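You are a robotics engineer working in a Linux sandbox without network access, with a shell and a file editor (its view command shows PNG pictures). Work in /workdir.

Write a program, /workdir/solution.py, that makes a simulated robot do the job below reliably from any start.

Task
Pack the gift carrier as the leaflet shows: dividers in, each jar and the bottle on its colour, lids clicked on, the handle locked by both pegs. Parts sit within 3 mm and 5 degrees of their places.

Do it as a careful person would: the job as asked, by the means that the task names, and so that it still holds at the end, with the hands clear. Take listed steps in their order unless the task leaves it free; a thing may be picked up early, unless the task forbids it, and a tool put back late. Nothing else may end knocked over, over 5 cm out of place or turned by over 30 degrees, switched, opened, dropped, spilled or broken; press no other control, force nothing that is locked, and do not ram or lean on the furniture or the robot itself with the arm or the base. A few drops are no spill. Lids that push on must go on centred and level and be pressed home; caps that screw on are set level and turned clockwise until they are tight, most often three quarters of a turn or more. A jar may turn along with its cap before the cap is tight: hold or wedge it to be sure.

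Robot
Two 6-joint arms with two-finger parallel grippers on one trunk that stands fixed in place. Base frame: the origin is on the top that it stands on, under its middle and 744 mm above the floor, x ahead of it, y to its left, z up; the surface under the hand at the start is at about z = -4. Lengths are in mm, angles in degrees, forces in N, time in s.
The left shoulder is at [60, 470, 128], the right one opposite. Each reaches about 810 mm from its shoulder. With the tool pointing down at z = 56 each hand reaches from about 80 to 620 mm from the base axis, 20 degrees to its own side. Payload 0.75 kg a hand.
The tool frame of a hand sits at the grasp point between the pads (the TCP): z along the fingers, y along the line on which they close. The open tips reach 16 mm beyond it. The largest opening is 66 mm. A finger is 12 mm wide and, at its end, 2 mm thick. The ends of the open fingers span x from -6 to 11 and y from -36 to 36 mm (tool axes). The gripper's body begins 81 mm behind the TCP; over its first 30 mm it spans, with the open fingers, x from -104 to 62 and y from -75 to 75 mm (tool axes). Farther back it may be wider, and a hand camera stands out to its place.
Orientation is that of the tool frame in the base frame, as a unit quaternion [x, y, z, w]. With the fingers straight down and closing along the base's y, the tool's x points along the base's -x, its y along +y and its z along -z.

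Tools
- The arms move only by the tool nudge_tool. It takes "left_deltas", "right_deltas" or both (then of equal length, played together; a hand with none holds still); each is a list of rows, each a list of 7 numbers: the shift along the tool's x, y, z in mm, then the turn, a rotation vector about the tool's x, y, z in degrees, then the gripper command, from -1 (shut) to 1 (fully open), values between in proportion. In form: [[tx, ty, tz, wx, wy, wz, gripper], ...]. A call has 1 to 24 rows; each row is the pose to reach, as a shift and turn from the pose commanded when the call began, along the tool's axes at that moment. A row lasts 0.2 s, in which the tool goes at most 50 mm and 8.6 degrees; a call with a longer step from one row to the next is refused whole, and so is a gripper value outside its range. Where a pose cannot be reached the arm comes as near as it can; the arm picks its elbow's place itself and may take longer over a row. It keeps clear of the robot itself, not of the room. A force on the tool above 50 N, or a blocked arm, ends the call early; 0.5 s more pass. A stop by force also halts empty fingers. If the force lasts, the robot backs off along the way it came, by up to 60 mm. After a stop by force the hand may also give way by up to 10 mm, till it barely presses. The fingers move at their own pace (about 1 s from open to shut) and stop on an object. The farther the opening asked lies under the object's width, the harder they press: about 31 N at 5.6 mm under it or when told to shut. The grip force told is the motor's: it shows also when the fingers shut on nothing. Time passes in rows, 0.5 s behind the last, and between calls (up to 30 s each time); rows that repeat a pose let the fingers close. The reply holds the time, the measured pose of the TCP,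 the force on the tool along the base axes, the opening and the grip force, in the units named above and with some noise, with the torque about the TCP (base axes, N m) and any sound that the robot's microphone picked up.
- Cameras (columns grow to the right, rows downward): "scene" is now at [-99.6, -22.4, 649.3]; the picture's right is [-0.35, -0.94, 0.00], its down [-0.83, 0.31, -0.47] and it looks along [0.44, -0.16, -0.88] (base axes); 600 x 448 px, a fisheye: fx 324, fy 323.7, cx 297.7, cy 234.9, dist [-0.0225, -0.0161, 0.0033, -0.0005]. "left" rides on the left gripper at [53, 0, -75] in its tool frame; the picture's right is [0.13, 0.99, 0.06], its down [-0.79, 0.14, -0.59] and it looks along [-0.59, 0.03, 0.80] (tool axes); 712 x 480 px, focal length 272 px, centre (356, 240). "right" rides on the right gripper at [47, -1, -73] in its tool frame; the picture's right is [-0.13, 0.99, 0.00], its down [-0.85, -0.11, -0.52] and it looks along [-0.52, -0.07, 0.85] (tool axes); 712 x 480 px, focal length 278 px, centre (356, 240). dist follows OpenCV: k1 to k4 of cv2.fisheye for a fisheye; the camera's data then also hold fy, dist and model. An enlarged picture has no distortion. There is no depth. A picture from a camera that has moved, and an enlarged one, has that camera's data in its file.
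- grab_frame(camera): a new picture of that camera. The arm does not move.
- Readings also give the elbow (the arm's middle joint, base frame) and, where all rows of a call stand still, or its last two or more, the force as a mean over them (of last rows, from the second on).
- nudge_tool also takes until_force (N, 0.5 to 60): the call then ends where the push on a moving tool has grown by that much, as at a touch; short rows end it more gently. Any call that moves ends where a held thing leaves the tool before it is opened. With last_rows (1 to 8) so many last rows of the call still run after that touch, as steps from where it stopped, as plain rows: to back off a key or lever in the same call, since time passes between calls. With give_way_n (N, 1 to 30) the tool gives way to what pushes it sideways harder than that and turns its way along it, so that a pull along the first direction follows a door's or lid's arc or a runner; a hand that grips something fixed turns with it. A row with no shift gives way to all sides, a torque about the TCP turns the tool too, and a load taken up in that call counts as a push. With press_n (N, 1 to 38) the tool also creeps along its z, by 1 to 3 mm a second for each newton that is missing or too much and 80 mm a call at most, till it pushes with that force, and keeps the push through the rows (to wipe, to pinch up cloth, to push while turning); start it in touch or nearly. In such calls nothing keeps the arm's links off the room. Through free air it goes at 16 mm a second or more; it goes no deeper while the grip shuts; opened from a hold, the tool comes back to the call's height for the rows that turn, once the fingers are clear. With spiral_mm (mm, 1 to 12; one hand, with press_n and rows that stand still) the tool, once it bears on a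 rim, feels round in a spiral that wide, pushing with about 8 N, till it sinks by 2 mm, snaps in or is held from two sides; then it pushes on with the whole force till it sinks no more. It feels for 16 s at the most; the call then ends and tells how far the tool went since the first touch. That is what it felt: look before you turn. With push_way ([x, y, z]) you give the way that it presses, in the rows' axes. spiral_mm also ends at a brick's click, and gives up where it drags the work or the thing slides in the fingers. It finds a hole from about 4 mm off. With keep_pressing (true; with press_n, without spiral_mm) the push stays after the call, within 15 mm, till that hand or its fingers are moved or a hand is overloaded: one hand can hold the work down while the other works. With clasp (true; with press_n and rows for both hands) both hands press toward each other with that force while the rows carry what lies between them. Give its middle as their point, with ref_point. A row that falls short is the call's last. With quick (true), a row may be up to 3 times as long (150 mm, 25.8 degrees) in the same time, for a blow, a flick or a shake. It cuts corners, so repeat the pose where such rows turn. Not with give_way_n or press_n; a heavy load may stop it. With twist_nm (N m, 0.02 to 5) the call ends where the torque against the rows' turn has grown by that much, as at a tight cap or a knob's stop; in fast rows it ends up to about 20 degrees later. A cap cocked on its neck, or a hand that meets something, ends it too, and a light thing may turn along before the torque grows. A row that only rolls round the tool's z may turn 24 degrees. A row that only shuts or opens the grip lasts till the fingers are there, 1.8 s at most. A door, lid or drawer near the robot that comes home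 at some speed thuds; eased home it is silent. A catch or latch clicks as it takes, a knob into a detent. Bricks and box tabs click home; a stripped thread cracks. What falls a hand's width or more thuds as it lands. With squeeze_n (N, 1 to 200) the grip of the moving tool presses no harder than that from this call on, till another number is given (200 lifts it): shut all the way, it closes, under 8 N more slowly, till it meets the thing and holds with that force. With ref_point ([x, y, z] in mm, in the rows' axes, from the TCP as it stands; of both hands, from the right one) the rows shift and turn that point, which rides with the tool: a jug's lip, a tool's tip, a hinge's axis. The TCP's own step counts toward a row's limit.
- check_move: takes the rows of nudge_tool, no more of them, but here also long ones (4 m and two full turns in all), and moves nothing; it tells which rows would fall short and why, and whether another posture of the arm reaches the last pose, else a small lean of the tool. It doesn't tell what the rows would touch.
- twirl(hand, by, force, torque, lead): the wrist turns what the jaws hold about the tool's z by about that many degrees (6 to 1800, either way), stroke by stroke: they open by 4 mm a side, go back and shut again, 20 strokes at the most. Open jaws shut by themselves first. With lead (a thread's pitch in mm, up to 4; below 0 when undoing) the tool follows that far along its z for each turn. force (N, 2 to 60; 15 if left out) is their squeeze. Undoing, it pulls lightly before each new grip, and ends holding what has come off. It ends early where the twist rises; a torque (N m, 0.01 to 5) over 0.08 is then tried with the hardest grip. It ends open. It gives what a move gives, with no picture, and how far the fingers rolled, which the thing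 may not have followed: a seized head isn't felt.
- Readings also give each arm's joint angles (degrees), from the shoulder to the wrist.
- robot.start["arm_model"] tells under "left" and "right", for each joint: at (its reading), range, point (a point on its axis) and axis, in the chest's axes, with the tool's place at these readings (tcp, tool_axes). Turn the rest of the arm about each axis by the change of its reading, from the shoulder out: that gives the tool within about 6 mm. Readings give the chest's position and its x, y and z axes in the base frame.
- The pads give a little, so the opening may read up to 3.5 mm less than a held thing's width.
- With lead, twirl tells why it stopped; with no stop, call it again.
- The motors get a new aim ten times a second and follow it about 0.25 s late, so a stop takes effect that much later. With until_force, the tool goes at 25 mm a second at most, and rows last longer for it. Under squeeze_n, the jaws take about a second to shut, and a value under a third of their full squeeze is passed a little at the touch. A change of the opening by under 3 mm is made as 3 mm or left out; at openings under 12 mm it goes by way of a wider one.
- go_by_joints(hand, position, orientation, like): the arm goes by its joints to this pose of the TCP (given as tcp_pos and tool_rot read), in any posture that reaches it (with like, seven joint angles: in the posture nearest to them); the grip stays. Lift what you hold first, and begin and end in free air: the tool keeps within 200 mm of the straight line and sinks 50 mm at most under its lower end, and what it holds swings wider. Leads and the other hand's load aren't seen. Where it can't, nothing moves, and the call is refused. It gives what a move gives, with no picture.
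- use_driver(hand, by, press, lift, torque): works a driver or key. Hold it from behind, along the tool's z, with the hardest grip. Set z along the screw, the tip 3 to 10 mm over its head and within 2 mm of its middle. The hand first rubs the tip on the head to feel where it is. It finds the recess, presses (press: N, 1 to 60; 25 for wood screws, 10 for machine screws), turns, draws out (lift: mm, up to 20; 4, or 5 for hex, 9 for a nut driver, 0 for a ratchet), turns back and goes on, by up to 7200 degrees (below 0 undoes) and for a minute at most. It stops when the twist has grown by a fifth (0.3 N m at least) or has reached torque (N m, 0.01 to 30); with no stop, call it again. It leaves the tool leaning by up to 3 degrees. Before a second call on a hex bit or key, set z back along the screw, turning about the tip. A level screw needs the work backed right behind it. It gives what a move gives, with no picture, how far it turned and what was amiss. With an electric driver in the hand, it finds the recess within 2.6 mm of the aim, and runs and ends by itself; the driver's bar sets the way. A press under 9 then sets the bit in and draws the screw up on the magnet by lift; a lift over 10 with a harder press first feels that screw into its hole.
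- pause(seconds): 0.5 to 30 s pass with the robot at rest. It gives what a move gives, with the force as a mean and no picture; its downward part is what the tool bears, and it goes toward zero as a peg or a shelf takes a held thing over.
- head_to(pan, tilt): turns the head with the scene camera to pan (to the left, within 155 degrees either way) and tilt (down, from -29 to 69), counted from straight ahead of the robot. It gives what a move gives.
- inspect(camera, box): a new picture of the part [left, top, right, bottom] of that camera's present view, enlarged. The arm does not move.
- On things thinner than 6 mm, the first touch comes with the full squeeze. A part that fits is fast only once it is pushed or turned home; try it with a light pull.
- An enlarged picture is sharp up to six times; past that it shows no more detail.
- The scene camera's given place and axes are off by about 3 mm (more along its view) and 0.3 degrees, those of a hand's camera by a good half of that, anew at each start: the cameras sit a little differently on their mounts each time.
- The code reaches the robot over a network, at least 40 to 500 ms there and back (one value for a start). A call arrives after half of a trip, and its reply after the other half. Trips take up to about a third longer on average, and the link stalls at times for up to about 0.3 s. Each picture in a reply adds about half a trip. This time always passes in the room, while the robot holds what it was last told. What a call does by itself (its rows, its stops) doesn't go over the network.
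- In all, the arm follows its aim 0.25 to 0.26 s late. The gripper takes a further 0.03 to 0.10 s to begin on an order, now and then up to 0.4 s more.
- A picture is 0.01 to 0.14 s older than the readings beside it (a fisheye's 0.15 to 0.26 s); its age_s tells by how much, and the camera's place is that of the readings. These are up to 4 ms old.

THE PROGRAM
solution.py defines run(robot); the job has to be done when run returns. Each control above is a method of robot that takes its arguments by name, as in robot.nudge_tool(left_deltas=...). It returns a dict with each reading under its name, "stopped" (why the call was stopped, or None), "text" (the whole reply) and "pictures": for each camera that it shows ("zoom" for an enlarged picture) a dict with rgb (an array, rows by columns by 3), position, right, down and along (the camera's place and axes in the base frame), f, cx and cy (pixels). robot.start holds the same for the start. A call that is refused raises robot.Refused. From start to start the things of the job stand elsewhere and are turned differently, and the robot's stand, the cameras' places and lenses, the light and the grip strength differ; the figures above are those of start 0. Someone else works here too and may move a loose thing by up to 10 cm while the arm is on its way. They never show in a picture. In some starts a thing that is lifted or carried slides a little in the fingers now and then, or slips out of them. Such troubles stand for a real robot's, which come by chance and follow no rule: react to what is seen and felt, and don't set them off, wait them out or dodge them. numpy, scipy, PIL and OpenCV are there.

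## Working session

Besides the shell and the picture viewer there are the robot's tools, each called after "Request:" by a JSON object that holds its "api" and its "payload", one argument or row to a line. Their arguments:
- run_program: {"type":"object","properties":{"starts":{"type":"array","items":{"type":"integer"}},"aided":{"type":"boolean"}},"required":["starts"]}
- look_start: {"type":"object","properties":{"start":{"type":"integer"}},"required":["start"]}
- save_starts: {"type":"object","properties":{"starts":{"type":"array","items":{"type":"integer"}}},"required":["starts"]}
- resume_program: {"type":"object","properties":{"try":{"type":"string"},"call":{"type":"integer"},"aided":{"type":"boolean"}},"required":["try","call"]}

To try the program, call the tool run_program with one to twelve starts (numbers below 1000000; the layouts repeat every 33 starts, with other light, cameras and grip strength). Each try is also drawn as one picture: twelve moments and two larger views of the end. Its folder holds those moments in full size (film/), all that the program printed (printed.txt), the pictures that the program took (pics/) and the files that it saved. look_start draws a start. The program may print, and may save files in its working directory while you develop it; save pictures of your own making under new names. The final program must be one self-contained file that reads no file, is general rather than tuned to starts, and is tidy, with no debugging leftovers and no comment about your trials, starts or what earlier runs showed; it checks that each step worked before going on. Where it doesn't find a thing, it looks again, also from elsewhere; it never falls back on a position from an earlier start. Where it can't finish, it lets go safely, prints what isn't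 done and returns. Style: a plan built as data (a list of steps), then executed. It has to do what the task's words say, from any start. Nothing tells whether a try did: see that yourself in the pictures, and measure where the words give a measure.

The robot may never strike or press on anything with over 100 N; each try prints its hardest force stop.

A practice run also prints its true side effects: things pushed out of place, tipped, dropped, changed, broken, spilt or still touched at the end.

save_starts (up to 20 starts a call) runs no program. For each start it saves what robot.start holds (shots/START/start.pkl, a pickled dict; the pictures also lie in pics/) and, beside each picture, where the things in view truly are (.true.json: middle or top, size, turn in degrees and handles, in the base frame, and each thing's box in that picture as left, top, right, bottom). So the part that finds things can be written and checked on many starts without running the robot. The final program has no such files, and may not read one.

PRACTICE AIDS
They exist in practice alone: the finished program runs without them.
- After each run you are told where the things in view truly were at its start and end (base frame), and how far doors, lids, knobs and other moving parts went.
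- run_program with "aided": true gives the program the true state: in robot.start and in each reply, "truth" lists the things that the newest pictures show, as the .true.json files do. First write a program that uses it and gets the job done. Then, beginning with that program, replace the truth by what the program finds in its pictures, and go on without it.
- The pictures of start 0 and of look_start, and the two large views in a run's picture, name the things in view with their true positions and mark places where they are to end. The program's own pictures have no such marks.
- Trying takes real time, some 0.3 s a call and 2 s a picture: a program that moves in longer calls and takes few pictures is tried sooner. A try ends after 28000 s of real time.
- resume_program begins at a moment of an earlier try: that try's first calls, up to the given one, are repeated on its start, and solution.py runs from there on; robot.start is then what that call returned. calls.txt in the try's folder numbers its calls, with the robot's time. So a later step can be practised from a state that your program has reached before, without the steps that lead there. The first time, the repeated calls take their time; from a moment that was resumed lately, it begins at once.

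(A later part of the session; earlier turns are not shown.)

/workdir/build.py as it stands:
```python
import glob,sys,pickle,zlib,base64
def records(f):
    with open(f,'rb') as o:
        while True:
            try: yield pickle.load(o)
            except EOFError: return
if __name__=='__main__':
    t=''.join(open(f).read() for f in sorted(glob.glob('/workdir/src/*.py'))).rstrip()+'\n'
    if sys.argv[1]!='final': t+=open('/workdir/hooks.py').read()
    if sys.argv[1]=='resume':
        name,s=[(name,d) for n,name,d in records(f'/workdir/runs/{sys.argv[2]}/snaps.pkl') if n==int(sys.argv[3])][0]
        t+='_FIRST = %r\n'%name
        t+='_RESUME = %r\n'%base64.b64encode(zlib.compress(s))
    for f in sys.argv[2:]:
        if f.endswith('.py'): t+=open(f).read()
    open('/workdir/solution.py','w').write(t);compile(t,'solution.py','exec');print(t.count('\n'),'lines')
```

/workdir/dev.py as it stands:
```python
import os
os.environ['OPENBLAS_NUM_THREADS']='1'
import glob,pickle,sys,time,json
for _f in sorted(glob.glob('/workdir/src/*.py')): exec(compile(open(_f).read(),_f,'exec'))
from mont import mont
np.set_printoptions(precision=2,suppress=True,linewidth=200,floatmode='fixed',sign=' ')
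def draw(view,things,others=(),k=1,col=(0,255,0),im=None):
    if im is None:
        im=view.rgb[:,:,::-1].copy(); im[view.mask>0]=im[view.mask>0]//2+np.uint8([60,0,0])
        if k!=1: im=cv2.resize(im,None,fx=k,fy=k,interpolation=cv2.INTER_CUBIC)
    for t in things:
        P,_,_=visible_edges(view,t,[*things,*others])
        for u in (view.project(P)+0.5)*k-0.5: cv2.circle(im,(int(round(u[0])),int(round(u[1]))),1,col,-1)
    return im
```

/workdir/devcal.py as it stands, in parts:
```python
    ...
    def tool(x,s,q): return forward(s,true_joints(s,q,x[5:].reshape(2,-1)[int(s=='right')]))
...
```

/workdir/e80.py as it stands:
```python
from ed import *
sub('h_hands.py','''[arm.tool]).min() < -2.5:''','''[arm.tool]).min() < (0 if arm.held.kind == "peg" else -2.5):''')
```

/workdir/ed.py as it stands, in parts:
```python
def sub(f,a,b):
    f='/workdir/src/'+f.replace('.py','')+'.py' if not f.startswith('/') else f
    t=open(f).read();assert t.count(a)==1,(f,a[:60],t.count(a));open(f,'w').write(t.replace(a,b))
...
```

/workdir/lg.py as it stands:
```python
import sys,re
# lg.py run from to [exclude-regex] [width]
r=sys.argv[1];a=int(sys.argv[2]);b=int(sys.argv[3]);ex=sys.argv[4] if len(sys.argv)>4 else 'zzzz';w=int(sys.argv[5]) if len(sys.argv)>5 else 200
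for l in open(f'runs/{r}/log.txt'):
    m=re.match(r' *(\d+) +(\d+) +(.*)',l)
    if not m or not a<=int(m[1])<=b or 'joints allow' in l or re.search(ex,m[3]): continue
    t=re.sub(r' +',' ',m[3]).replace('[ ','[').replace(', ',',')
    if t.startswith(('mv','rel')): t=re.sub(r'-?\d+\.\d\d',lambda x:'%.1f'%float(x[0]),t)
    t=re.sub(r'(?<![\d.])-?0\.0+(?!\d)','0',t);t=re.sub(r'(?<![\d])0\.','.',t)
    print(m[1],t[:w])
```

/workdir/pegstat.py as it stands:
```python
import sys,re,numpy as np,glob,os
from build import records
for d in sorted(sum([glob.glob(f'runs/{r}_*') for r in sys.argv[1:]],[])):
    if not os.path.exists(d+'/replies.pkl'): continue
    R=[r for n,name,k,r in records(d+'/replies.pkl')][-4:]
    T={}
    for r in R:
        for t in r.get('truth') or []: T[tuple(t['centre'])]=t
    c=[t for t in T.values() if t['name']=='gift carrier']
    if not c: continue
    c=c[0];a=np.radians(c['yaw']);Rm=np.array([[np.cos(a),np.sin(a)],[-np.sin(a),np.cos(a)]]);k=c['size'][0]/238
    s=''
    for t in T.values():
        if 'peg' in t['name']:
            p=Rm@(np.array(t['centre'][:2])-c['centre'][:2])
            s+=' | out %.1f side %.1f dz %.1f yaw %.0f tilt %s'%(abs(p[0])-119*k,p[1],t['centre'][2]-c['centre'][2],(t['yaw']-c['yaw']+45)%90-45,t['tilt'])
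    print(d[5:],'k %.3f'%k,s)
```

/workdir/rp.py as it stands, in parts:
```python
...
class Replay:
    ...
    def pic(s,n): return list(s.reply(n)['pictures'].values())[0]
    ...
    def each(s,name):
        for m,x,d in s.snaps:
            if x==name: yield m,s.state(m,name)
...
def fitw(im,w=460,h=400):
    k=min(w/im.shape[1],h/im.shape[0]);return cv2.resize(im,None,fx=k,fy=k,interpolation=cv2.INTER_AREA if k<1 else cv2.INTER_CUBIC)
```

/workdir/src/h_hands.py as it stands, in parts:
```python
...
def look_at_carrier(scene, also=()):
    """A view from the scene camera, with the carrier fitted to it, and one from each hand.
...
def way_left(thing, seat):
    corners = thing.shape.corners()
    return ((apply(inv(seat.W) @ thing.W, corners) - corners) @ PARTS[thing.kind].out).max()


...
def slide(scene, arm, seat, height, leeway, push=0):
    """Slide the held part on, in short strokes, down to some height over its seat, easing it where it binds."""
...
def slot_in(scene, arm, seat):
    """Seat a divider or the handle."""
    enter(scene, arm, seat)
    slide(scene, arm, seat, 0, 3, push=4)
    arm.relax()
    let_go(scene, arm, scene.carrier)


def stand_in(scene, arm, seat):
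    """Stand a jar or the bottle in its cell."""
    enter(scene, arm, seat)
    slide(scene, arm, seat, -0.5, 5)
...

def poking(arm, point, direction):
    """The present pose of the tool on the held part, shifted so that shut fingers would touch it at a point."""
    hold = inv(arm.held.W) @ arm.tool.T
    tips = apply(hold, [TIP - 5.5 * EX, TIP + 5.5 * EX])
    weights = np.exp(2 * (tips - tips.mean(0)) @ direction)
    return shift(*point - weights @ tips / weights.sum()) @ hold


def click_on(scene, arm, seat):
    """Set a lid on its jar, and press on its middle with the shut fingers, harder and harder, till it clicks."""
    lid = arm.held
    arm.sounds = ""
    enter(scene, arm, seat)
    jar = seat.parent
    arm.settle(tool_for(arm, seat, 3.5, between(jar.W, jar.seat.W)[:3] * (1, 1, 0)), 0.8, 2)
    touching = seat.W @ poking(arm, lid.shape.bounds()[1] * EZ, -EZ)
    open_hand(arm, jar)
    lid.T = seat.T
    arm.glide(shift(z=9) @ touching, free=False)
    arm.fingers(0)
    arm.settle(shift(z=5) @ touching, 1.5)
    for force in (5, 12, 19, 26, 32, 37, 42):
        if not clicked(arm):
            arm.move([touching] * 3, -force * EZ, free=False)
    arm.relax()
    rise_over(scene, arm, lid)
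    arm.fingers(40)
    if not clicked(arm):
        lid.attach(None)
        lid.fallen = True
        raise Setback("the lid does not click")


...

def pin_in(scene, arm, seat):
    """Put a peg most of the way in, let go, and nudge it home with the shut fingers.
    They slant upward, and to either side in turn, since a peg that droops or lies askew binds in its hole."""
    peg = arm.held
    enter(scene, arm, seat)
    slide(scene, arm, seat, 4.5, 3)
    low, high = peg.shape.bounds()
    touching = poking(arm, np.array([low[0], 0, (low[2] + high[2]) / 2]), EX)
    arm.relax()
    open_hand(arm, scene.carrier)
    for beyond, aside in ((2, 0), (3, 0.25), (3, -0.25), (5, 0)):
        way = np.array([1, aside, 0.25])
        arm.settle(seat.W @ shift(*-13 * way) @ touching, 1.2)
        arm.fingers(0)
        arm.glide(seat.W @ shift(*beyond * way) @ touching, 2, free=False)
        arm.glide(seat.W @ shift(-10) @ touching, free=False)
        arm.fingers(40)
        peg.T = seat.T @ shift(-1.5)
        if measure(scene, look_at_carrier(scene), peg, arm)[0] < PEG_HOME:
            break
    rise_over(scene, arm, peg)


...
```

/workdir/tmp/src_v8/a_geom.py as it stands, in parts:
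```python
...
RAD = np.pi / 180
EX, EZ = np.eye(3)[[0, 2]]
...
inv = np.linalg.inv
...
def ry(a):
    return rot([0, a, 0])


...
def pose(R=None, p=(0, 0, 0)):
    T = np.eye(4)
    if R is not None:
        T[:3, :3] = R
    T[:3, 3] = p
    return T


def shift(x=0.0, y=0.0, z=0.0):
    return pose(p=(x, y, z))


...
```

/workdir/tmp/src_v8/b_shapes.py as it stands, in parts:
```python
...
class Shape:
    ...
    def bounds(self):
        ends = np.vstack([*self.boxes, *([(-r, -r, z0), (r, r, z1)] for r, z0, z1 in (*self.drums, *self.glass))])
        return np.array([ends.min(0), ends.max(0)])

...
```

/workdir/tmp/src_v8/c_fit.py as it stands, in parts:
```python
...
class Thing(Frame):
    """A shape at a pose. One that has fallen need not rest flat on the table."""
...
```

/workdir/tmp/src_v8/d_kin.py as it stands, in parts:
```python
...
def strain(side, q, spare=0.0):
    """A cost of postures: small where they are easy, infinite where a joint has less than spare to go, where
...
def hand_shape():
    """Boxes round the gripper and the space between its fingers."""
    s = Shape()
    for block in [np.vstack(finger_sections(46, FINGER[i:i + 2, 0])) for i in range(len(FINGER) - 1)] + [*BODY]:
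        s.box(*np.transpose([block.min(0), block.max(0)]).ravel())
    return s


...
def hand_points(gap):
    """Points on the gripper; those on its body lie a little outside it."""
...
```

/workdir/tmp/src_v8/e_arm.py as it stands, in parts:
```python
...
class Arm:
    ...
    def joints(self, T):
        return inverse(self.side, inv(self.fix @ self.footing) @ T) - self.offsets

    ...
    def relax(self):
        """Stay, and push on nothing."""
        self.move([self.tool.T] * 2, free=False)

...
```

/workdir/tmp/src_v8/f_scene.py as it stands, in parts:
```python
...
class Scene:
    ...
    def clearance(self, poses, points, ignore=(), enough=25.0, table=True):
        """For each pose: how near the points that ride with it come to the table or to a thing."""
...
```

```bash
cd /workdir && python3 pegstat.py 054; for s in 157 223 124 58 122 93; do echo "=== $s"; awk '/>perform peg 1/{f=1} f' runs/054_start$s/log.txt | grep -E ">pin_in|rel |SETBACK|      MEASURED peg|mv .* gap 0" | grep -v " mv [12] " | cut -c1-150 | sed 's/  */ /g'; done | cut -c1-120
```

```text
054_start122 k 0.983  | out -0.8 side 0.9 dz 5.0 yaw 0 tilt 4 | out -0.8 side -0.9 dz 5.0 yaw 0 tilt 4
054_start124 k 0.941  | out -1.0 side 0.5 dz 6.0 yaw 0 tilt 4 | out -0.1 side -1.6 dz 6.0 yaw 0 tilt 4
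054_start157 k 0.941  | out 0.0 side 0.6 dz 5.0 yaw -3 tilt 4 | out 0.0 side -0.6 dz 6.0 yaw 0 tilt 4
054_start223 k 0.941  | out 0.0 side 0.6 dz 6.0 yaw 0 tilt 4 | out 0.0 side -0.6 dz 6.0 yaw 0 tilt 4
054_start58 k 0.941  | out -0.1 side 1.6 dz 6.0 yaw 0 tilt 4 | out -1.1 side -1.4 dz 6.0 yaw 0 tilt 4
054_start93 k 0.945  | out -0.7 side 0.8 dz 5.0 yaw 0 tilt 4 | out -0.2 side 0.0 dz 5.0 yaw 0 tilt 4
=== 157
 529 793 rel [ 0.62 -0.41 14.13 0.05 -0.01 0.07] pads [-0.23 0.09 0.74 -0.02 -0.14 0.05] fix [ 0.00 -0.00 -0.00 -0.00 0.
 544 827 >pin_in right
 549 835 rel [-29.80 -0.72 -0.84 0.12 -3.69 0.16] pads [-0.84 -0.06 1.51 -0.19 -3.80 -0.18] fix [ 0.09 0.06 -0.12 -0.01 
 555 840 rel [-19.33 -0.17 -2.64 -0.11 4.75 0.01] pads [-0.84 0.06 1.13 -0.03 0.33 -0.04] fix [-0.14 0.21 0.04 -0.01 -0.
 562 846 rel [-14.10 -0.73 -0.83 0.18 2.21 0.07] pads [-0.84 0.11 0.98 -0.11 2.62 0.09] fix [-0.26 -0.11 0.24 -0.01 -0.0
 569 858 mv 9 [191.10 -54.00 34.10] miss [ 1.31 -2.13 -1.69] [-0.20 0.06 -0.32] gap 0.0
 574 860 MEASURED peg 0.2 1.6 [-0.09 -0.21 -1.18] [ 0.17 -1.62 -0.12] seat [-110, 0]
 592 902 rel [-3.91 -1.30 13.39 -0.54 1.11 0.34] pads [-0.18 0.12 -0.11 0.11 0.85 -0.08] fix [ 0.00 0.00 0.00 0.00 0.00 
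 608 925 >pin_in left
 614 938 rel [-30.45 0.86 -2.40 -1.88 -1.91 0.15] pads [-0.51 0.07 1.72 1.84 -1.99 -0.15] fix [ 0.00 -0.17 0.04 0.00 0.0
 619 942 rel [-13.08 -0.16 0.62 -0.34 -1.55 -0.10] pads [-0.19 -0.01 0.93 1.93 -3.43 -0.30] fix [-0.24 -0.40 -0.01 0.00 
 626 954 mv 8 [ 155.30 210.50 35.40] miss [-0.33 5.50 -0.35] [ 0.77 0.21 0.14] gap 0.0
 631 957 MEASURED peg 2.2 4.6 [ 2.20 0.29 -0.68] [ 0.02 -4.57 -0.07] seat [110, 0]
 634 964 mv 9 [ 156.50 209.80 35.70] miss [-2.38 5.92 -0.58] [ 1.03 0.29 -0.25] gap 0.0
 639 967 MEASURED peg 1.7 4.0 [ 1.74 0.01 -0.76] [-0.01 -3.79 -1.30] seat [110, 0]
 642 973 mv 9 [ 155.00 209.60 35.60] miss [ 0.50 6.06 -1.97] [ 0.96 0.05 -0.14] gap 0.0
 647 976 MEASURED peg 1.5 5.1 [ 1.48 0.02 -0.46] [-0.21 -4.83 -1.52] seat [110, 0]
 650 983 mv 10 [ 156.00 207.70 36.10] miss [ 0.77 7.56 -1.66] [ 1.18 0.21 0.50] gap 0.0
 655 986 MEASURED peg 1.0 4.3 [ 0.99 -0.15 -0.64] [-0.29 -4.16 -1.09] seat [110, 0]
=== 223
 624 849 rel [ 0.78 -0.95 12.65 0.03 -0.62 0.18] pads [ 0.15 0.13 0.62 0.00 0.54 0.07] fix [ 0.00 0.00 0.00 0.00 -0.00 -
 642 885 >pin_in right
 647 893 rel [-30.58 -0.25 1.09 -0.08 0.17 -0.50] pads [-0.97 0.37 0.04 -0.00 0.13 0.30] fix [-0.41 -0.12 -0.44 -0.01 -0
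 654 898 rel [-16.23 -1.13 -1.84 0.15 1.64 -0.12] pads [-1.24 0.49 0.49 -0.11 1.70 0.34] fix [-0.66 -0.27 -0.50 -0.01 -0
 660 908 mv 8 [191.70 -54.10 34.80] miss [ 0.86 -1.62 -1.64] [-0.16 0.06 -0.15] gap 0.0
 665 911 MEASURED peg 0.3 2.4 [-0.22 0.14 -0.84] [-0.19 -2.43 0.05] seat [-110, 0]
 683 951 rel [ 0.97 1.50 13.40 0.18 -0.49 0.15] pads [-0.09 0.09 0.96 0.08 -0.37 -0.02] fix [ 0.00 0.00 0.00 -0.00 -0.00
 698 974 >pin_in left
 704 987 rel [-29.39 0.42 1.66 0.18 0.15 0.72] pads [ 0.52 0.09 -0.14 -0.39 0.21 -0.29] fix [-0.58 -0.34 -0.40 0.00 -0.0
 711 992 rel [-16.34 -0.58 -1.09 0.08 -0.73 0.04] pads [ 0.30 0.15 0.40 -0.69 -1.11 -0.14] fix [-0.46 -0.64 -0.39 0.01 -
 718 1003 mv 9 [ 155.10 211.30 35.80] miss [ 0.63 5.98 -3.86] [ 0.93 0.18 0.18] gap 0.0
 723 1007 MEASURED peg 1.2 5.0 [ 1.20 0.05 -1.72] [ 3.55 -3.53 0.49] seat [110, 0]
 727 1009 SETBACK peg 2 is 7.5 mm and 7.0 degrees off its place
 748 1038 rel [-1.79 -0.12 14.70 -0.03 -0.03 0.29] pads [-0.01 0.24 1.32 0.08 -0.04 -0.39] fix [ 0.00 0.00 0.00 0.00 0.0
 761 1057 >pin_in left
 767 1071 rel [-23.56 0.02 5.23 -0.63 -18.05 -2.00] pads [ -0.31 0.01 -0.57 0.90 -18.10 1.39] fix [-0.38 -0.55 -0.25 -0.
 767 1071 SETBACK the peg has shifted too far in the fingers
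 779 1086 rel [ 2.46 0.99 12.75 -0.06 -1.25 0.46] pads [ -0.57 0.24 0.21 0.89 -19.52 1.21] fix [-0.00 -0.00 -0.00 0.00 0
 799 1122 rel [-0.15 1.95 13.41 -0.18 0.10 0.48] pads [-0.18 -0.93 0.25 -0.20 0.03 -0.11] fix [ 0.00 0.00 0.00 -0.00 -0.
 814 1144 >pin_in left
 820 1157 rel [-30.27 -0.18 1.48 0.50 -0.66 0.45] pads [-0.12 0.00 0.24 -0.50 -0.44 -0.48] fix [-0.28 -0.12 -0.42 -0.00 
 827 1163 rel [-10.41 0.20 -0.76 0.22 -2.21 -0.45] pads [-0.91 0.07 1.76 -0.59 -2.58 -0.30] fix [-0.33 0.12 -0.06 -0.01 
 833 1172 mv 8 [ 155.70 211.20 35.80] miss [-0.27 5.90 -2.30] [ 0.61 0.03 0.42] gap 0.0
 838 1176 MEASURED peg 2.4 4.2 [ 2.39 -0.19 -0.86] [ 0.47 -4.13 -0.35] seat [110, 0]
 841 1181 mv 9 [ 156.60 210.20 36.10] miss [-2.55 5.68 -2.04] [ 0.84 0.23 -0.32] gap 0.0
 846 1184 MEASURED peg 2.2 4.3 [ 2.18 -0.36 -0.75] [-0.00 -4.31 -0.61] seat [110, 0]
 851 1192 mv 9 [ 155.40 209.30 36.10] miss [ 1.36 4.37 -0.92] [ 0.52 0.10 0.40] gap 0.0
 856 1195 MEASURED peg 1.3 3.4 [ 1.25 -0.29 -1.10] [ 0.11 -3.12 -1.32] seat [110, 0]
 859 1200 mv 9 [ 156.70 206.00 36.60] miss [-0.34 4.16 -1.29] [ 0.82 0.42 0.07] gap 0.0
 864 1204 MEASURED peg 0.6 5.2 [ 0.42 -0.36 -0.31] [-0.23 -5.22 0.05] seat [110, 0]
=== 124
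 526 715 rel [ 1.44 0.15 14.77 0.21 0.90 -0.32] pads [ 0.89 0.06 -0.55 0.03 -1.10 0.16] fix [ 0.00 -0.00 0.00 -0.00 0.00
 541 747 >pin_in right
 546 755 rel [-31.16 -0.75 -0.29 -0.25 1.33 -0.25] pads [-0.10 0.34 -0.24 0.27 1.19 0.16] fix [-0.31 -0.14 -0.04 -0.00 -
 552 759 rel [-14.12 -0.57 -1.11 -0.38 2.08 0.02] pads [-0.09 0.36 -0.06 0.31 3.25 0.12] fix [-0.37 -0.13 0.10 -0.00 -0.
 558 768 mv 8 [190.80 -53.70 33.90] miss [ 0.74 -2.03 -2.02] [-0.15 -0.13 0.02] gap 0.0
 563 771 MEASURED peg 0.5 1.1 [-0.31 0.43 -1.06] [ 0.07 -1.09 -0.00] seat [-110, 0]
 582 810 rel [-1.15 1.18 13.55 -0.09 1.34 0.07] pads [-0.65 0.09 0.37 0.22 1.49 -0.10] fix [ 0.00 -0.00 0.00 0.00 0.00 -
 595 830 >pin_in left
 601 842 rel [-31.25 1.52 -0.58 -0.33 -0.37 0.03] pads [-0.26 0.21 0.49 0.50 -0.61 -0.14] fix [ 0.19 0.17 0.08 0.01 0.01
 606 846 rel [-16.06 0.37 -1.68 -0.33 2.42 -0.32] pads [-0.65 0.21 1.57 0.65 1.24 -0.06] fix [ 0.20 0.27 0.19 0.00 0.03 
 612 855 mv 8 [ 156.30 212.40 35.10] miss [ 0.30 2.14 -0.90] [ 0.28 -0.03 -0.23] gap 0.0
 617 858 MEASURED peg 0.7 4.5 [ 0.27 0.67 -0.56] [-0.62 -4.42 0.62] seat [110, 0]
=== 58
 572 778 rel [ 0.22 -1.29 14.00 0.25 -0.52 0.06] pads [-0.42 0.07 -0.26 0.11 0.33 0.11] fix [-0.00 0.00 0.00 -0.00 0.00 
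 588 812 >pin_in right
 592 816 rel [-31.58 -0.92 -1.48 -0.34 -0.28 -0.43] pads [-0.88 0.60 0.79 0.17 -0.32 0.22] fix [ 0.05 -0.08 -0.09 0.00 -
 600 823 rel [-13.17 -0.48 -0.93 -0.40 3.41 0.12] pads [-1.10 0.65 0.88 0.41 2.97 0.23] fix [-0.46 -0.37 0.09 0.01 -0.02
 606 832 mv 8 [191.70 -58.50 34.70] miss [ 1.49 -0.71 -0.16] [-0.04 0.12 0.16] gap 0.0
 611 835 MEASURED peg 0.6 1.4 [-0.21 0.53 -1.06] [-0.04 -1.40 -0.09] seat [-111, 0]
 628 872 rel [-1.37 -0.38 12.55 -0.16 -1.35 0.23] pads [-1.68 -0.04 3.13 0.23 -1.38 0.04] fix [-0.00 -0.00 0.00 -0.00 0.
 643 895 >pin_in left
 647 902 rel [-32.86 0.40 -0.97 -0.37 -0.16 -0.04] pads [-0.21 0.17 0.15 0.62 -0.25 -0.10] fix [ 0.05 -0.06 -0.17 0.00 -
 652 906 rel [-12.13 -0.41 -0.57 -0.16 -3.17 0.12] pads [-0.55 0.15 1.33 0.61 -3.49 -0.14] fix [-0.03 -0.17 -0.22 0.00 0
 659 916 mv 8 [ 157.10 208.30 35.70] miss [ 0.12 1.50 -0.59] [ 0.69 0.22 0.10] gap 0.0
 664 919 MEASURED peg 0.3 6.1 [ 0.28 0.06 -0.04] [-0.83 -6.07 -0.22] seat [111, 0]
=== 122
 560 843 rel [ 0.23 -2.28 15.10 -0.19 -1.19 0.01] pads [-0.23 0.39 0.15 0.02 1.39 0.28] fix [-0.00 0.00 0.00 -0.00 -0.00
 575 878 >pin_in right
 580 886 rel [-31.59 -0.89 -0.66 -0.54 0.10 -0.38] pads [-0.84 0.22 1.20 0.35 0.07 -0.13] fix [ 0.17 0.65 0.06 -0.01 0.0
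 588 894 rel [-16.55 -1.04 -1.42 -0.15 3.07 -0.31] pads [-1.22 0.31 1.44 0.72 2.86 0.44] fix [ 0.07 0.22 0.57 0.00 0.04 
 595 906 mv 8 [281.30 -96.90 34.20] miss [ 0.45 -2.14 -0.68] [-0.06 -0.02 -0.05] gap 0.0
 600 909 MEASURED peg 0.8 3.3 [-0.52 0.57 -0.57] [ 0.28 -3.24 -0.14] seat [-115, 0]
 616 939 rel [-2.54 -0.29 12.94 0.27 -2.07 0.03] pads [ 0.54 -0.16 1.02 -0.28 -2.03 0.20] fix [ 0.00 -0.00 0.00 0.00 -0.
 634 974 >pin_in left
 639 982 rel [-32.56 1.16 -3.53 0.50 0.64 0.20] pads [-1.07 0.25 1.83 -0.34 0.58 -0.10] fix [-0.29 -0.29 0.65 0.00 0.03 
 645 987 rel [-15.09 0.06 -0.32 -0.10 1.47 0.06] pads [-1.05 0.23 1.56 -0.45 2.36 -0.19] fix [-0.28 -0.32 0.79 -0.00 0.0
 651 998 mv 8 [ 294.30 182.40 35.10] miss [ 0.71 2.23 -0.88] [ 0.00 -0.07 0.33] gap 0.0
 656 1001 MEASURED peg 0.5 4.1 [ 0.37 -0.36 -0.71] [-0.70 -4.06 0.33] seat [115, 0]
=== 93
 539 721 >pin_in right
 543 725 rel [-30.96 -0.20 -0.47 -0.56 2.44 0.96] pads [-0.24 -0.14 0.79 0.40 2.57 -1.12] fix [-0.16 0.14 -0.00 0.00 -0.
 551 731 rel [-13.95 0.25 -0.65 0.03 1.53 0.26] pads [-0.36 -0.15 1.29 0.36 4.28 -1.13] fix [-0.46 -0.14 0.04 0.01 -0.00
 557 740 mv 8 [ 172.60 -126.50 40.40] miss [-0.97 -1.48 -1.01] [-0.21 -0.03 0.12] gap 0.0
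 562 743 MEASURED peg 1.1 1.7 [-1.07 -0.40 -0.67] [ 0.37 -1.36 -0.94] seat [-111, 0]
 581 787 rel [-1.30 0.63 11.57 -0.00 1.81 0.17] pads [-0.70 -0.14 3.55 0.17 -1.65 -0.01] fix [ 0.00 0.00 0.00 -0.00 -0.0
 597 817 >pin_in left
 602 823 rel [-29.44 -0.97 0.33 -0.08 -0.34 0.08] pads [-0.05 -0.20 1.41 -0.12 -0.22 -0.31] fix [-0.27 -0.36 -0.11 -0.00
 608 828 rel [-13.92 0.48 -0.25 0.07 -0.03 0.31] pads [-0.15 -0.22 1.70 -0.11 0.04 -0.51] fix [-0.15 -0.49 0.00 -0.00 -0
 615 838 mv 9 [ 294.40 115.80 41.20] miss [ 3.41 1.69 -0.51] [-0.03 0.06 0.85] gap 0.0
 620 840 MEASURED peg 0.3 5.6 [ 0.22 0.17 -0.63] [ 0.57 -5.54 0.37] seat [111, 0]
```

```bash
cd /workdir && python3 lg.py 054_start223 712 770 "zzz" 190 | grep -v "fingers\|>locate"; cat > t89.py <<'E'
from rp import *
r=Replay('054_start223')
ims=[fitw(r.pic(n)['rgb'],600,420) for n in r.files if n in (721,722,723,725,726,765,766)]
W=np.zeros((840,2400,3),np.uint8)
for i,im in enumerate(ims[::-1]): W[i//4*420:i//4*420+im.shape[0],i%4*600:i%4*600+im.shape[1]]=im
cv2.imwrite('tmp/v.png',cv2.resize(W,None,fx=.75,fy=.75,interpolation=cv2.INTER_AREA)[:,:,::-1])
for n in (709,710,711,721,722,725,726,765):
    print(n,[(t['name'][-5:],t['centre'],t['yaw'],t['tilt']) for t in r.R[n][2].get('truth') or [] if 'peg' in t['name'] or 'gift' in t['name']])
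E
./py t89.py
```

```text
712 mv 3 [155.3 208.4 31.3] miss [-1.1 5.4 -1.2] [.8 .2 -.1] gap 14.0
713 mv 4 [156.1 202.5 31.3] miss [.2 .5 -1.6] [.1 .1 0] gap 14.0
714 mv 2 [156.3 202.9 29.7] miss [.1 -.3 0] [0 0 0] gap 14.0
716 mv 4 [153.0 226.1 32.0] miss [-.4 .5 -1.2] [0 .1 -.3] gap 22.0
718 mv 9 [155.1 211.3 35.8] miss [.6 6.0 -3.9] [.9 .2 .2] gap 0
719 mv 2 [153.4 223.1 35.3] miss [1.4 -.2 -1.2] [-.1 0 0] gap 0
721 fit [721] carrier .84/255 | carrier[-5.1 0 0 0 0 -.7]
723 fit [723] carrier .83/263 | frame[-.1 .2 .1 0 0 0]
723 >measure peg@[160,186,13] left
723 fit [721,722,723] peg .53/102 | peg[.5 0 -1.7 2.4 -2.5 .5]
723 fit [721,722,723] peg .56/105 carrier .84/577 | peg[.3 .4 0 1.1 -1.1 0] carrier[0 0 0 0 0 0] tool[-.3 .2 .3 0 0 -.1]
723 MEASURED peg 1.2 5.0 [1.20 .05 -1.72] [3.55 -3.53 .49] seat [110,0]
724 mv 5 [155.3 221.8 59.0] miss [.4 .3 -.9] [-.1 .1 .2] gap 40.0
725 fit [725] carrier .84/257 | carrier[-.1 .1 0 0 0 0]
727 fit [727] carrier .83/263 | frame[-.1 .1 .1 0 0 0]
727 >measure peg@[160,185,11] left
727 fit [725,726,727] peg .81/133 | peg[-5.8 -.5 .2 -2.2 -3.1 .4]
727 fit [725,726,727] peg .81/133 carrier .82/587 | peg[0 .1 -.1 -.3 -.2 0] carrier[0 0 0 0 0 0] tool[0 .2 .1 0 0 0]
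727 MEASURED peg 7.5 7.0 [7.49 .19 -2.04] [1.03 -6.88 .71] seat [110,0]
727 SETBACK peg 2 is 7.5 mm and 7.0 degrees off its place
727 >recover
728 mv 17 [310.0 325.0 320.0] miss [-1.0 -.3 -.9] [-.3 -.2 .2] gap 40.0
736 fit [732,733,735,736] carrier .85/557 | carrier[0 0 0 0 0 0]
736 scene carrier@[174,75,-7] leaflet@[441,-28,-7] peg@[159,191,11] rack@[197,304,-7]
736 >search_table
736 >perform peg 2
736 >take left peg@[159,191,11] cost 18.8 tilt 0 [300.0,150.0] q[-70,-3,136,0,40,12]
738 mv 19 [156.8 200.6 59.2] miss [.9 .7 -1.7] [-.4 .2 .4] gap 22.0
739 fit [739] peg .85/63 | peg[-1.0 .2 .8 -.1 0 -.4] tool[0 0 .7 0 .1 0]
739 fit [739] peg .86/63 | peg[-.2 0 .2 0 0 0] tool[0 0 .2 0 .1 0]
740 mv 2 [157.0 202.1 50.1] miss [.4 -1.1 -.1] [-.1 -.3 0] gap 22.0
741 mv 4 [157.4 202.1 29.3] miss [-.2 -.7 1.1] [-.1 -.3 -.3] gap 22.0
742 mv 1 [157.4 202.1 29.3] miss [-.8 .3 .2] [0 .1 -.5] gap 22.0
743 mv 1 [157.4 202.1 29.3] miss [-.3 -.7 0] [0 .2 -.2] gap 22.0
745 mv 6 [153.3 230.9 25.6] miss [-2.2 -1.0 1.6] [-.1 -.3 -.1] gap 14.0
745 >set_down left
746 mv 23 [295.4 154.6 26.2] miss [-1.4 1.2 1.2] [.1 -.1 -.1] gap 14.0
746 >watch left
748 fit [747,748] peg .81/49 | pads[.2 .2 .9 .1 .1 -.2]
748 fit [747,748] peg .81/49 | pads[.2 .2 .9 .1 .1 -.2]
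748 fit [747,748] peg .82/49 | pads[-.2 0 .4 0 -.2 -.1]
748 rel [-1.8 -.1 14.7 0 0 .3] pads [0 .2 1.3 .1 0 -.4] fix [0 0 0 0 0 0]
749 mv 5 [294.5 155.0 19.1] miss [-.4 .3 -2.0] [.1 0 -.1] gap 14.0
750 mv 4 [295.2 154.4 11.0] miss [-1.1 1.4 3.5] [.2 .2 .1] gap 14.0
751 mv 2 [294.1 155.8 14.5] miss [-.1 -.1 .1] [0 0 0] gap 14.0
751 >let_go left
753 mv 5 [294.2 155.8 41.4] miss [.2 -.6 1.9] [-.3 -.2 -.1] gap 22.0
754 fit [754] peg .84/88 | peg[.5 -.4 .6 0 0 .3] tool[0 0 .6 0 -.1 0]
754 fit [754] peg .84/88 | peg[-.1 0 .2 0 0 0] tool[0 0 .2 0 -.1 0]
754 >take left peg@[299,151,-7] cost 9.0 tilt 16 seat q[-55,11,122,6,32,-15]
755 mv 18 [291.3 158.1 39.9] miss [1.8 .4 1.0] [0 .1 .3] gap 27.0
756 fit [756] peg .85/78 | peg[0 -.1 .1 0 0 0] tool[0 0 .1 .1 -.1 0]
756 fit [756] peg .85/78 | peg[0 0 0 0 0 0] tool[0 0 0 .1 -.1 0]
757 mv 2 [291.2 158.0 30.1] miss [1.3 -.6 -.9] [.1 -.1 0] gap 27.0
758 mv 1 [291.2 158.0 30.1] miss [-.3 0 -.6] [.3 0 -.2] gap 27.0
759 mv 3 [291.2 158.0 13.9] miss [.1 .2 -1.1] [0 0 -.1] gap 27.0
761 mv 6 [292.1 158.4 42.5] miss [-.8 -.8 1.1] [-.2 .1 .1] gap 14.0
761 >pin_in left
764 mv 50 [154.7 226.1 31.6] miss [-.6 -.2 1.4] [.2 0 -.1] gap 14.0
764 >watch left
765 fit [765] carrier .84/258 | carrier[5.4 0 0 0 0 .4]
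767 fit [767] carrier .82/264 | frame[0 .1 .6 0 0 0]
767 fit [765,766,767] peg .62/83 | pads[-.5 -.1 -.7 -.8 -12.0 .1]
767 fit [765,766,767] peg .79/84 | pads[-.4 -.2 -.4 .7 -17.3 1.1]
767 fit [765,766,767] peg .80/86 carrier .83/533 | pads[0 .2 -.1 .2 -.8 .3] carrier[0 0 0 0 0 0] tool[-.4 -.6 -.2 0 0 0]
767 rel [-23.6 0 5.2 -.6 -18.1 -2.0] pads [-.3 0 -.6 .9 -18.1 1.4] fix [-.4 -.6 -.2 0 0 0]
767 >recover
769 mv 16 [310.0 325.0 320.0] miss [-1.9 -2.0 .3] [-.2 .3 .3] gap 14.0
709 [('rrier', [173.0, 80.0, 13.0], -82.0, 0), ('g peg', [154.0, 206.0, 18.0], 98.0, 0), ('g peg', [190.0, -31.0, 19.0], -82.0, 4)]
710 [('rrier', [173.0, 80.0, 13.0], -82.0, 0), ('g peg', [154.0, 206.0, 18.0], 98.0, 0), ('g peg', [190.0, -31.0, 19.0], -82.0, 4)]
711 [('rrier', [173.0, 80.0, 13.0], -82.0, 0), ('g peg', [154.0, 206.0, 18.0], 98.0, 0), ('g peg', [190.0, -31.0, 19.0], -82.0, 4)]
721 [('rrier', [174.0, 74.0, 13.0], -82.0, 0), ('g peg', [158.0, 192.0, 17.0], 97.0, 9), ('g peg', [189.0, -36.0, 19.0], -82.0, 4)]
722 [('rrier', [174.0, 74.0, 13.0], -82.0, 0), ('g peg', [158.0, 192.0, 17.0], 97.0, 9), ('g peg', [189.0, -36.0, 19.0], -82.0, 4)]
725 [('rrier', [174.0, 74.0, 13.0], -82.0, 0), ('g peg', [158.0, 192.0, 17.0], 97.0, 9), ('g peg', [189.0, -36.0, 19.0], -82.0, 4)]
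726 [('rrier', [174.0, 74.0, 13.0], -82.0, 0), ('g peg', [158.0, 192.0, 17.0], 97.0, 9), ('g peg', [189.0, -36.0, 19.0], -82.0, 4)]
765 [('rrier', [173.0, 80.0, 13.0], -82.0, 0), ('g peg', [154.0, 216.0, 24.0], 96.0, 17), ('g peg', [189.0, -31.0, 19.0], -82.0, 4)]
```

View /workdir/tmp/v.png

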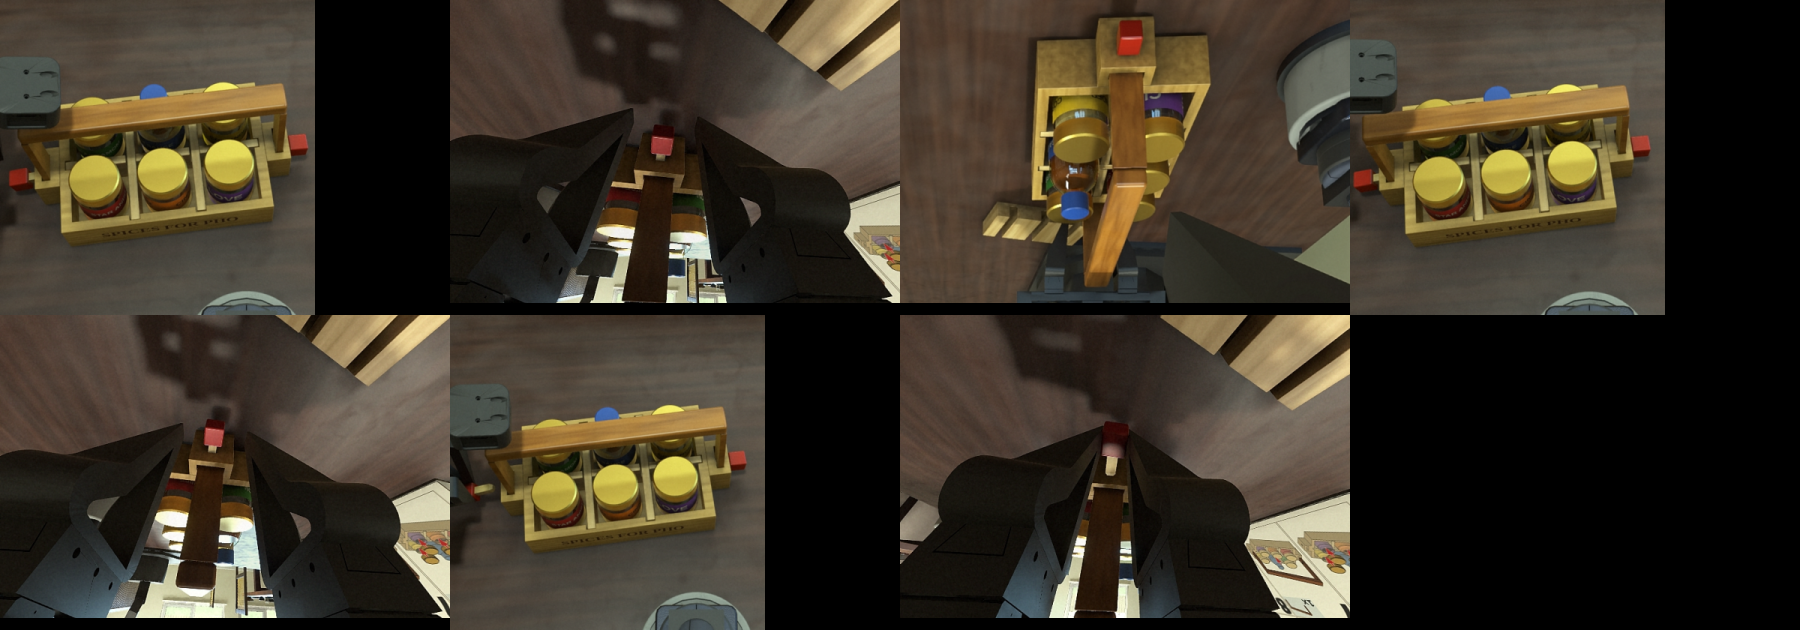

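```bash
cd /workdir && cat > e81.py <<'E'
from ed import *
sub('h_hands.py','''def poking(arm, point, direction):
    """The present pose of the tool on the held part, shifted so that shut fingers would touch it at a point."""
    hold = inv(arm.held.W) @ arm.tool.T
''','''def poking(hold, point, direction):
    """A pose of the tool on a part, shifted so that shut fingers would touch it at a point."""
''')
sub('h_hands.py','poking(arm, lid.shape.bounds()[1] * EZ, -EZ)','poking(inv(lid.W) @ arm.tool.T, lid.shape.bounds()[1] * EZ, -EZ)')
sub('h_hands.py','''def pin_in(scene''','''def nudging(scene, arm, seat):
    """The pose of the tool on the held peg in which shut fingers would touch the middle of its head.
    Where there is room, they lean back more than they taper, so that their tips come first."""
    (back, _, low), (_, _, high) = arm.held.shape.bounds()
    hold = inv(arm.held.W) @ arm.tool.T
    for turn in np.linspace(min(np.arcsin(hold[0, 2]) / RAD - 21, 0), 0, 5):
        T = poking(pose(ry(turn)) @ hold, np.array([back, 0, (low + high) / 2]), EX)
        start = seat.W @ shift(-13) @ T
        if np.isfinite(arm.strain(start)) and scene.clearance([start], hand_points(40), [arm.tool])[0] > 4:
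            break
    return T


def pin_in(scene''')
sub('h_hands.py','''    low, high = peg.shape.bounds()
    touching = poking(arm, np.array([low[0], 0, (low[2] + high[2]) / 2]), EX)
    arm.relax()
''','''    arm.relax()
    look_at_carrier(scene)
    if way_left(peg, seat) > 7:
        slide(scene, arm, seat, 4.5, 3)
        arm.relax()
    touching = nudging(scene, arm, seat)
''')
E
python3 e81.py && python3 build.py dev && cat > t90.py <<'E'
from rp import *
for run in sys.argv[1:]:
    r=Replay(run);s=run
    for n,(scene,arm,seat) in r.each('pin_in'):
        for a in scene.arms: a.hand=Thing('hand',hand_shape(),np.eye(4),a.tool)
        h=inv(arm.held.W)@arm.tool.T;T=nudging(scene,arm,seat)
        s+=' | %.0f->%.0f'%(np.arcsin(h[0,2])/RAD,np.arcsin(T[0,2])/RAD)
        if h[0,2]<.3: s+=str(arm.joints(seat.W@shift(-13)@T).round().astype(int).tolist())
    print(s,flush=True)
E
./py t90.py $(ls runs | grep -E "^(048|050|051|054)_")
```

```text
2571 lines
048_start53 | 20->21 | 20->21
048_start54 | 20->21 | 20->21
048_start55 | 16->21[53, 10, 118, 16, 38, -41] | 20->21
048_start57 | 20->21 | 40->40
048_start59 | 33->33 | 24->24
048_start60 | 20->21 | 20->21
048_start61 | 20->21 | 20->21
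048_start62 | 20->21 | 24->24
048_start89 | 20->21 | 12->21[-39, 5, 127, -32, 39, 75]
048_start91 | 20->21 | 16->21[-63, -15, 150, -15, 27, 33] | 16->21[-63, -14, 150, -15, 27, 33]
050_start100 | 20->21 | 20->21
050_start101 | 24->24 | 20->21
050_start102 | 20->21 | 20->21
050_start103 | 20->21 | 40->40
050_start104 | 20->21 | 20->21
050_start105 | 20->21 | 20->21
050_start106 | 20->21 | 20->21
050_start107 | 20->21 | 20->21
050_start108 | 20->21 | 33->33
050_start93 | 20->21 | 20->21
050_start99 | 20->21 | 20->21
051_start109 | 16->21[53, 8, 123, 21, 33, -49] | 20->21
051_start110 | 20->21 | 33->33
051_start111 | 24->24 | 24->24
051_start112 | 20->21 | 33->33
051_start113 | 20->21 | 20->21
051_start114 | 20->21 | 24->24
051_start115 | 20->21 | 20->21
051_start116 | 24->24 | 33->33
051_start117 | 20->21 | 20->21
051_start118 | 20->21 | 20->21
054_start122 | 20->21 | 12->21[-39, 5, 127, -32, 39, 75]
054_start124 | 20->21 | 12->21[-64, -15, 150, -13, 27, 30]
054_start157 | 20->21 | 12->21[-64, -15, 150, -13, 26, 29]
054_start223 | 20->21 | 12->21[-65, -15, 150, -12, 26, 28] | 16->21[-64, -14, 149, -14, 26, 30] | 12->21[-64, -15, 150, -13, 27, 29]
054_start58 | 20->21 | 16->21[-64, -14, 150, -14, 26, 30]
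054_start93 | 20->21 | 20->21
```

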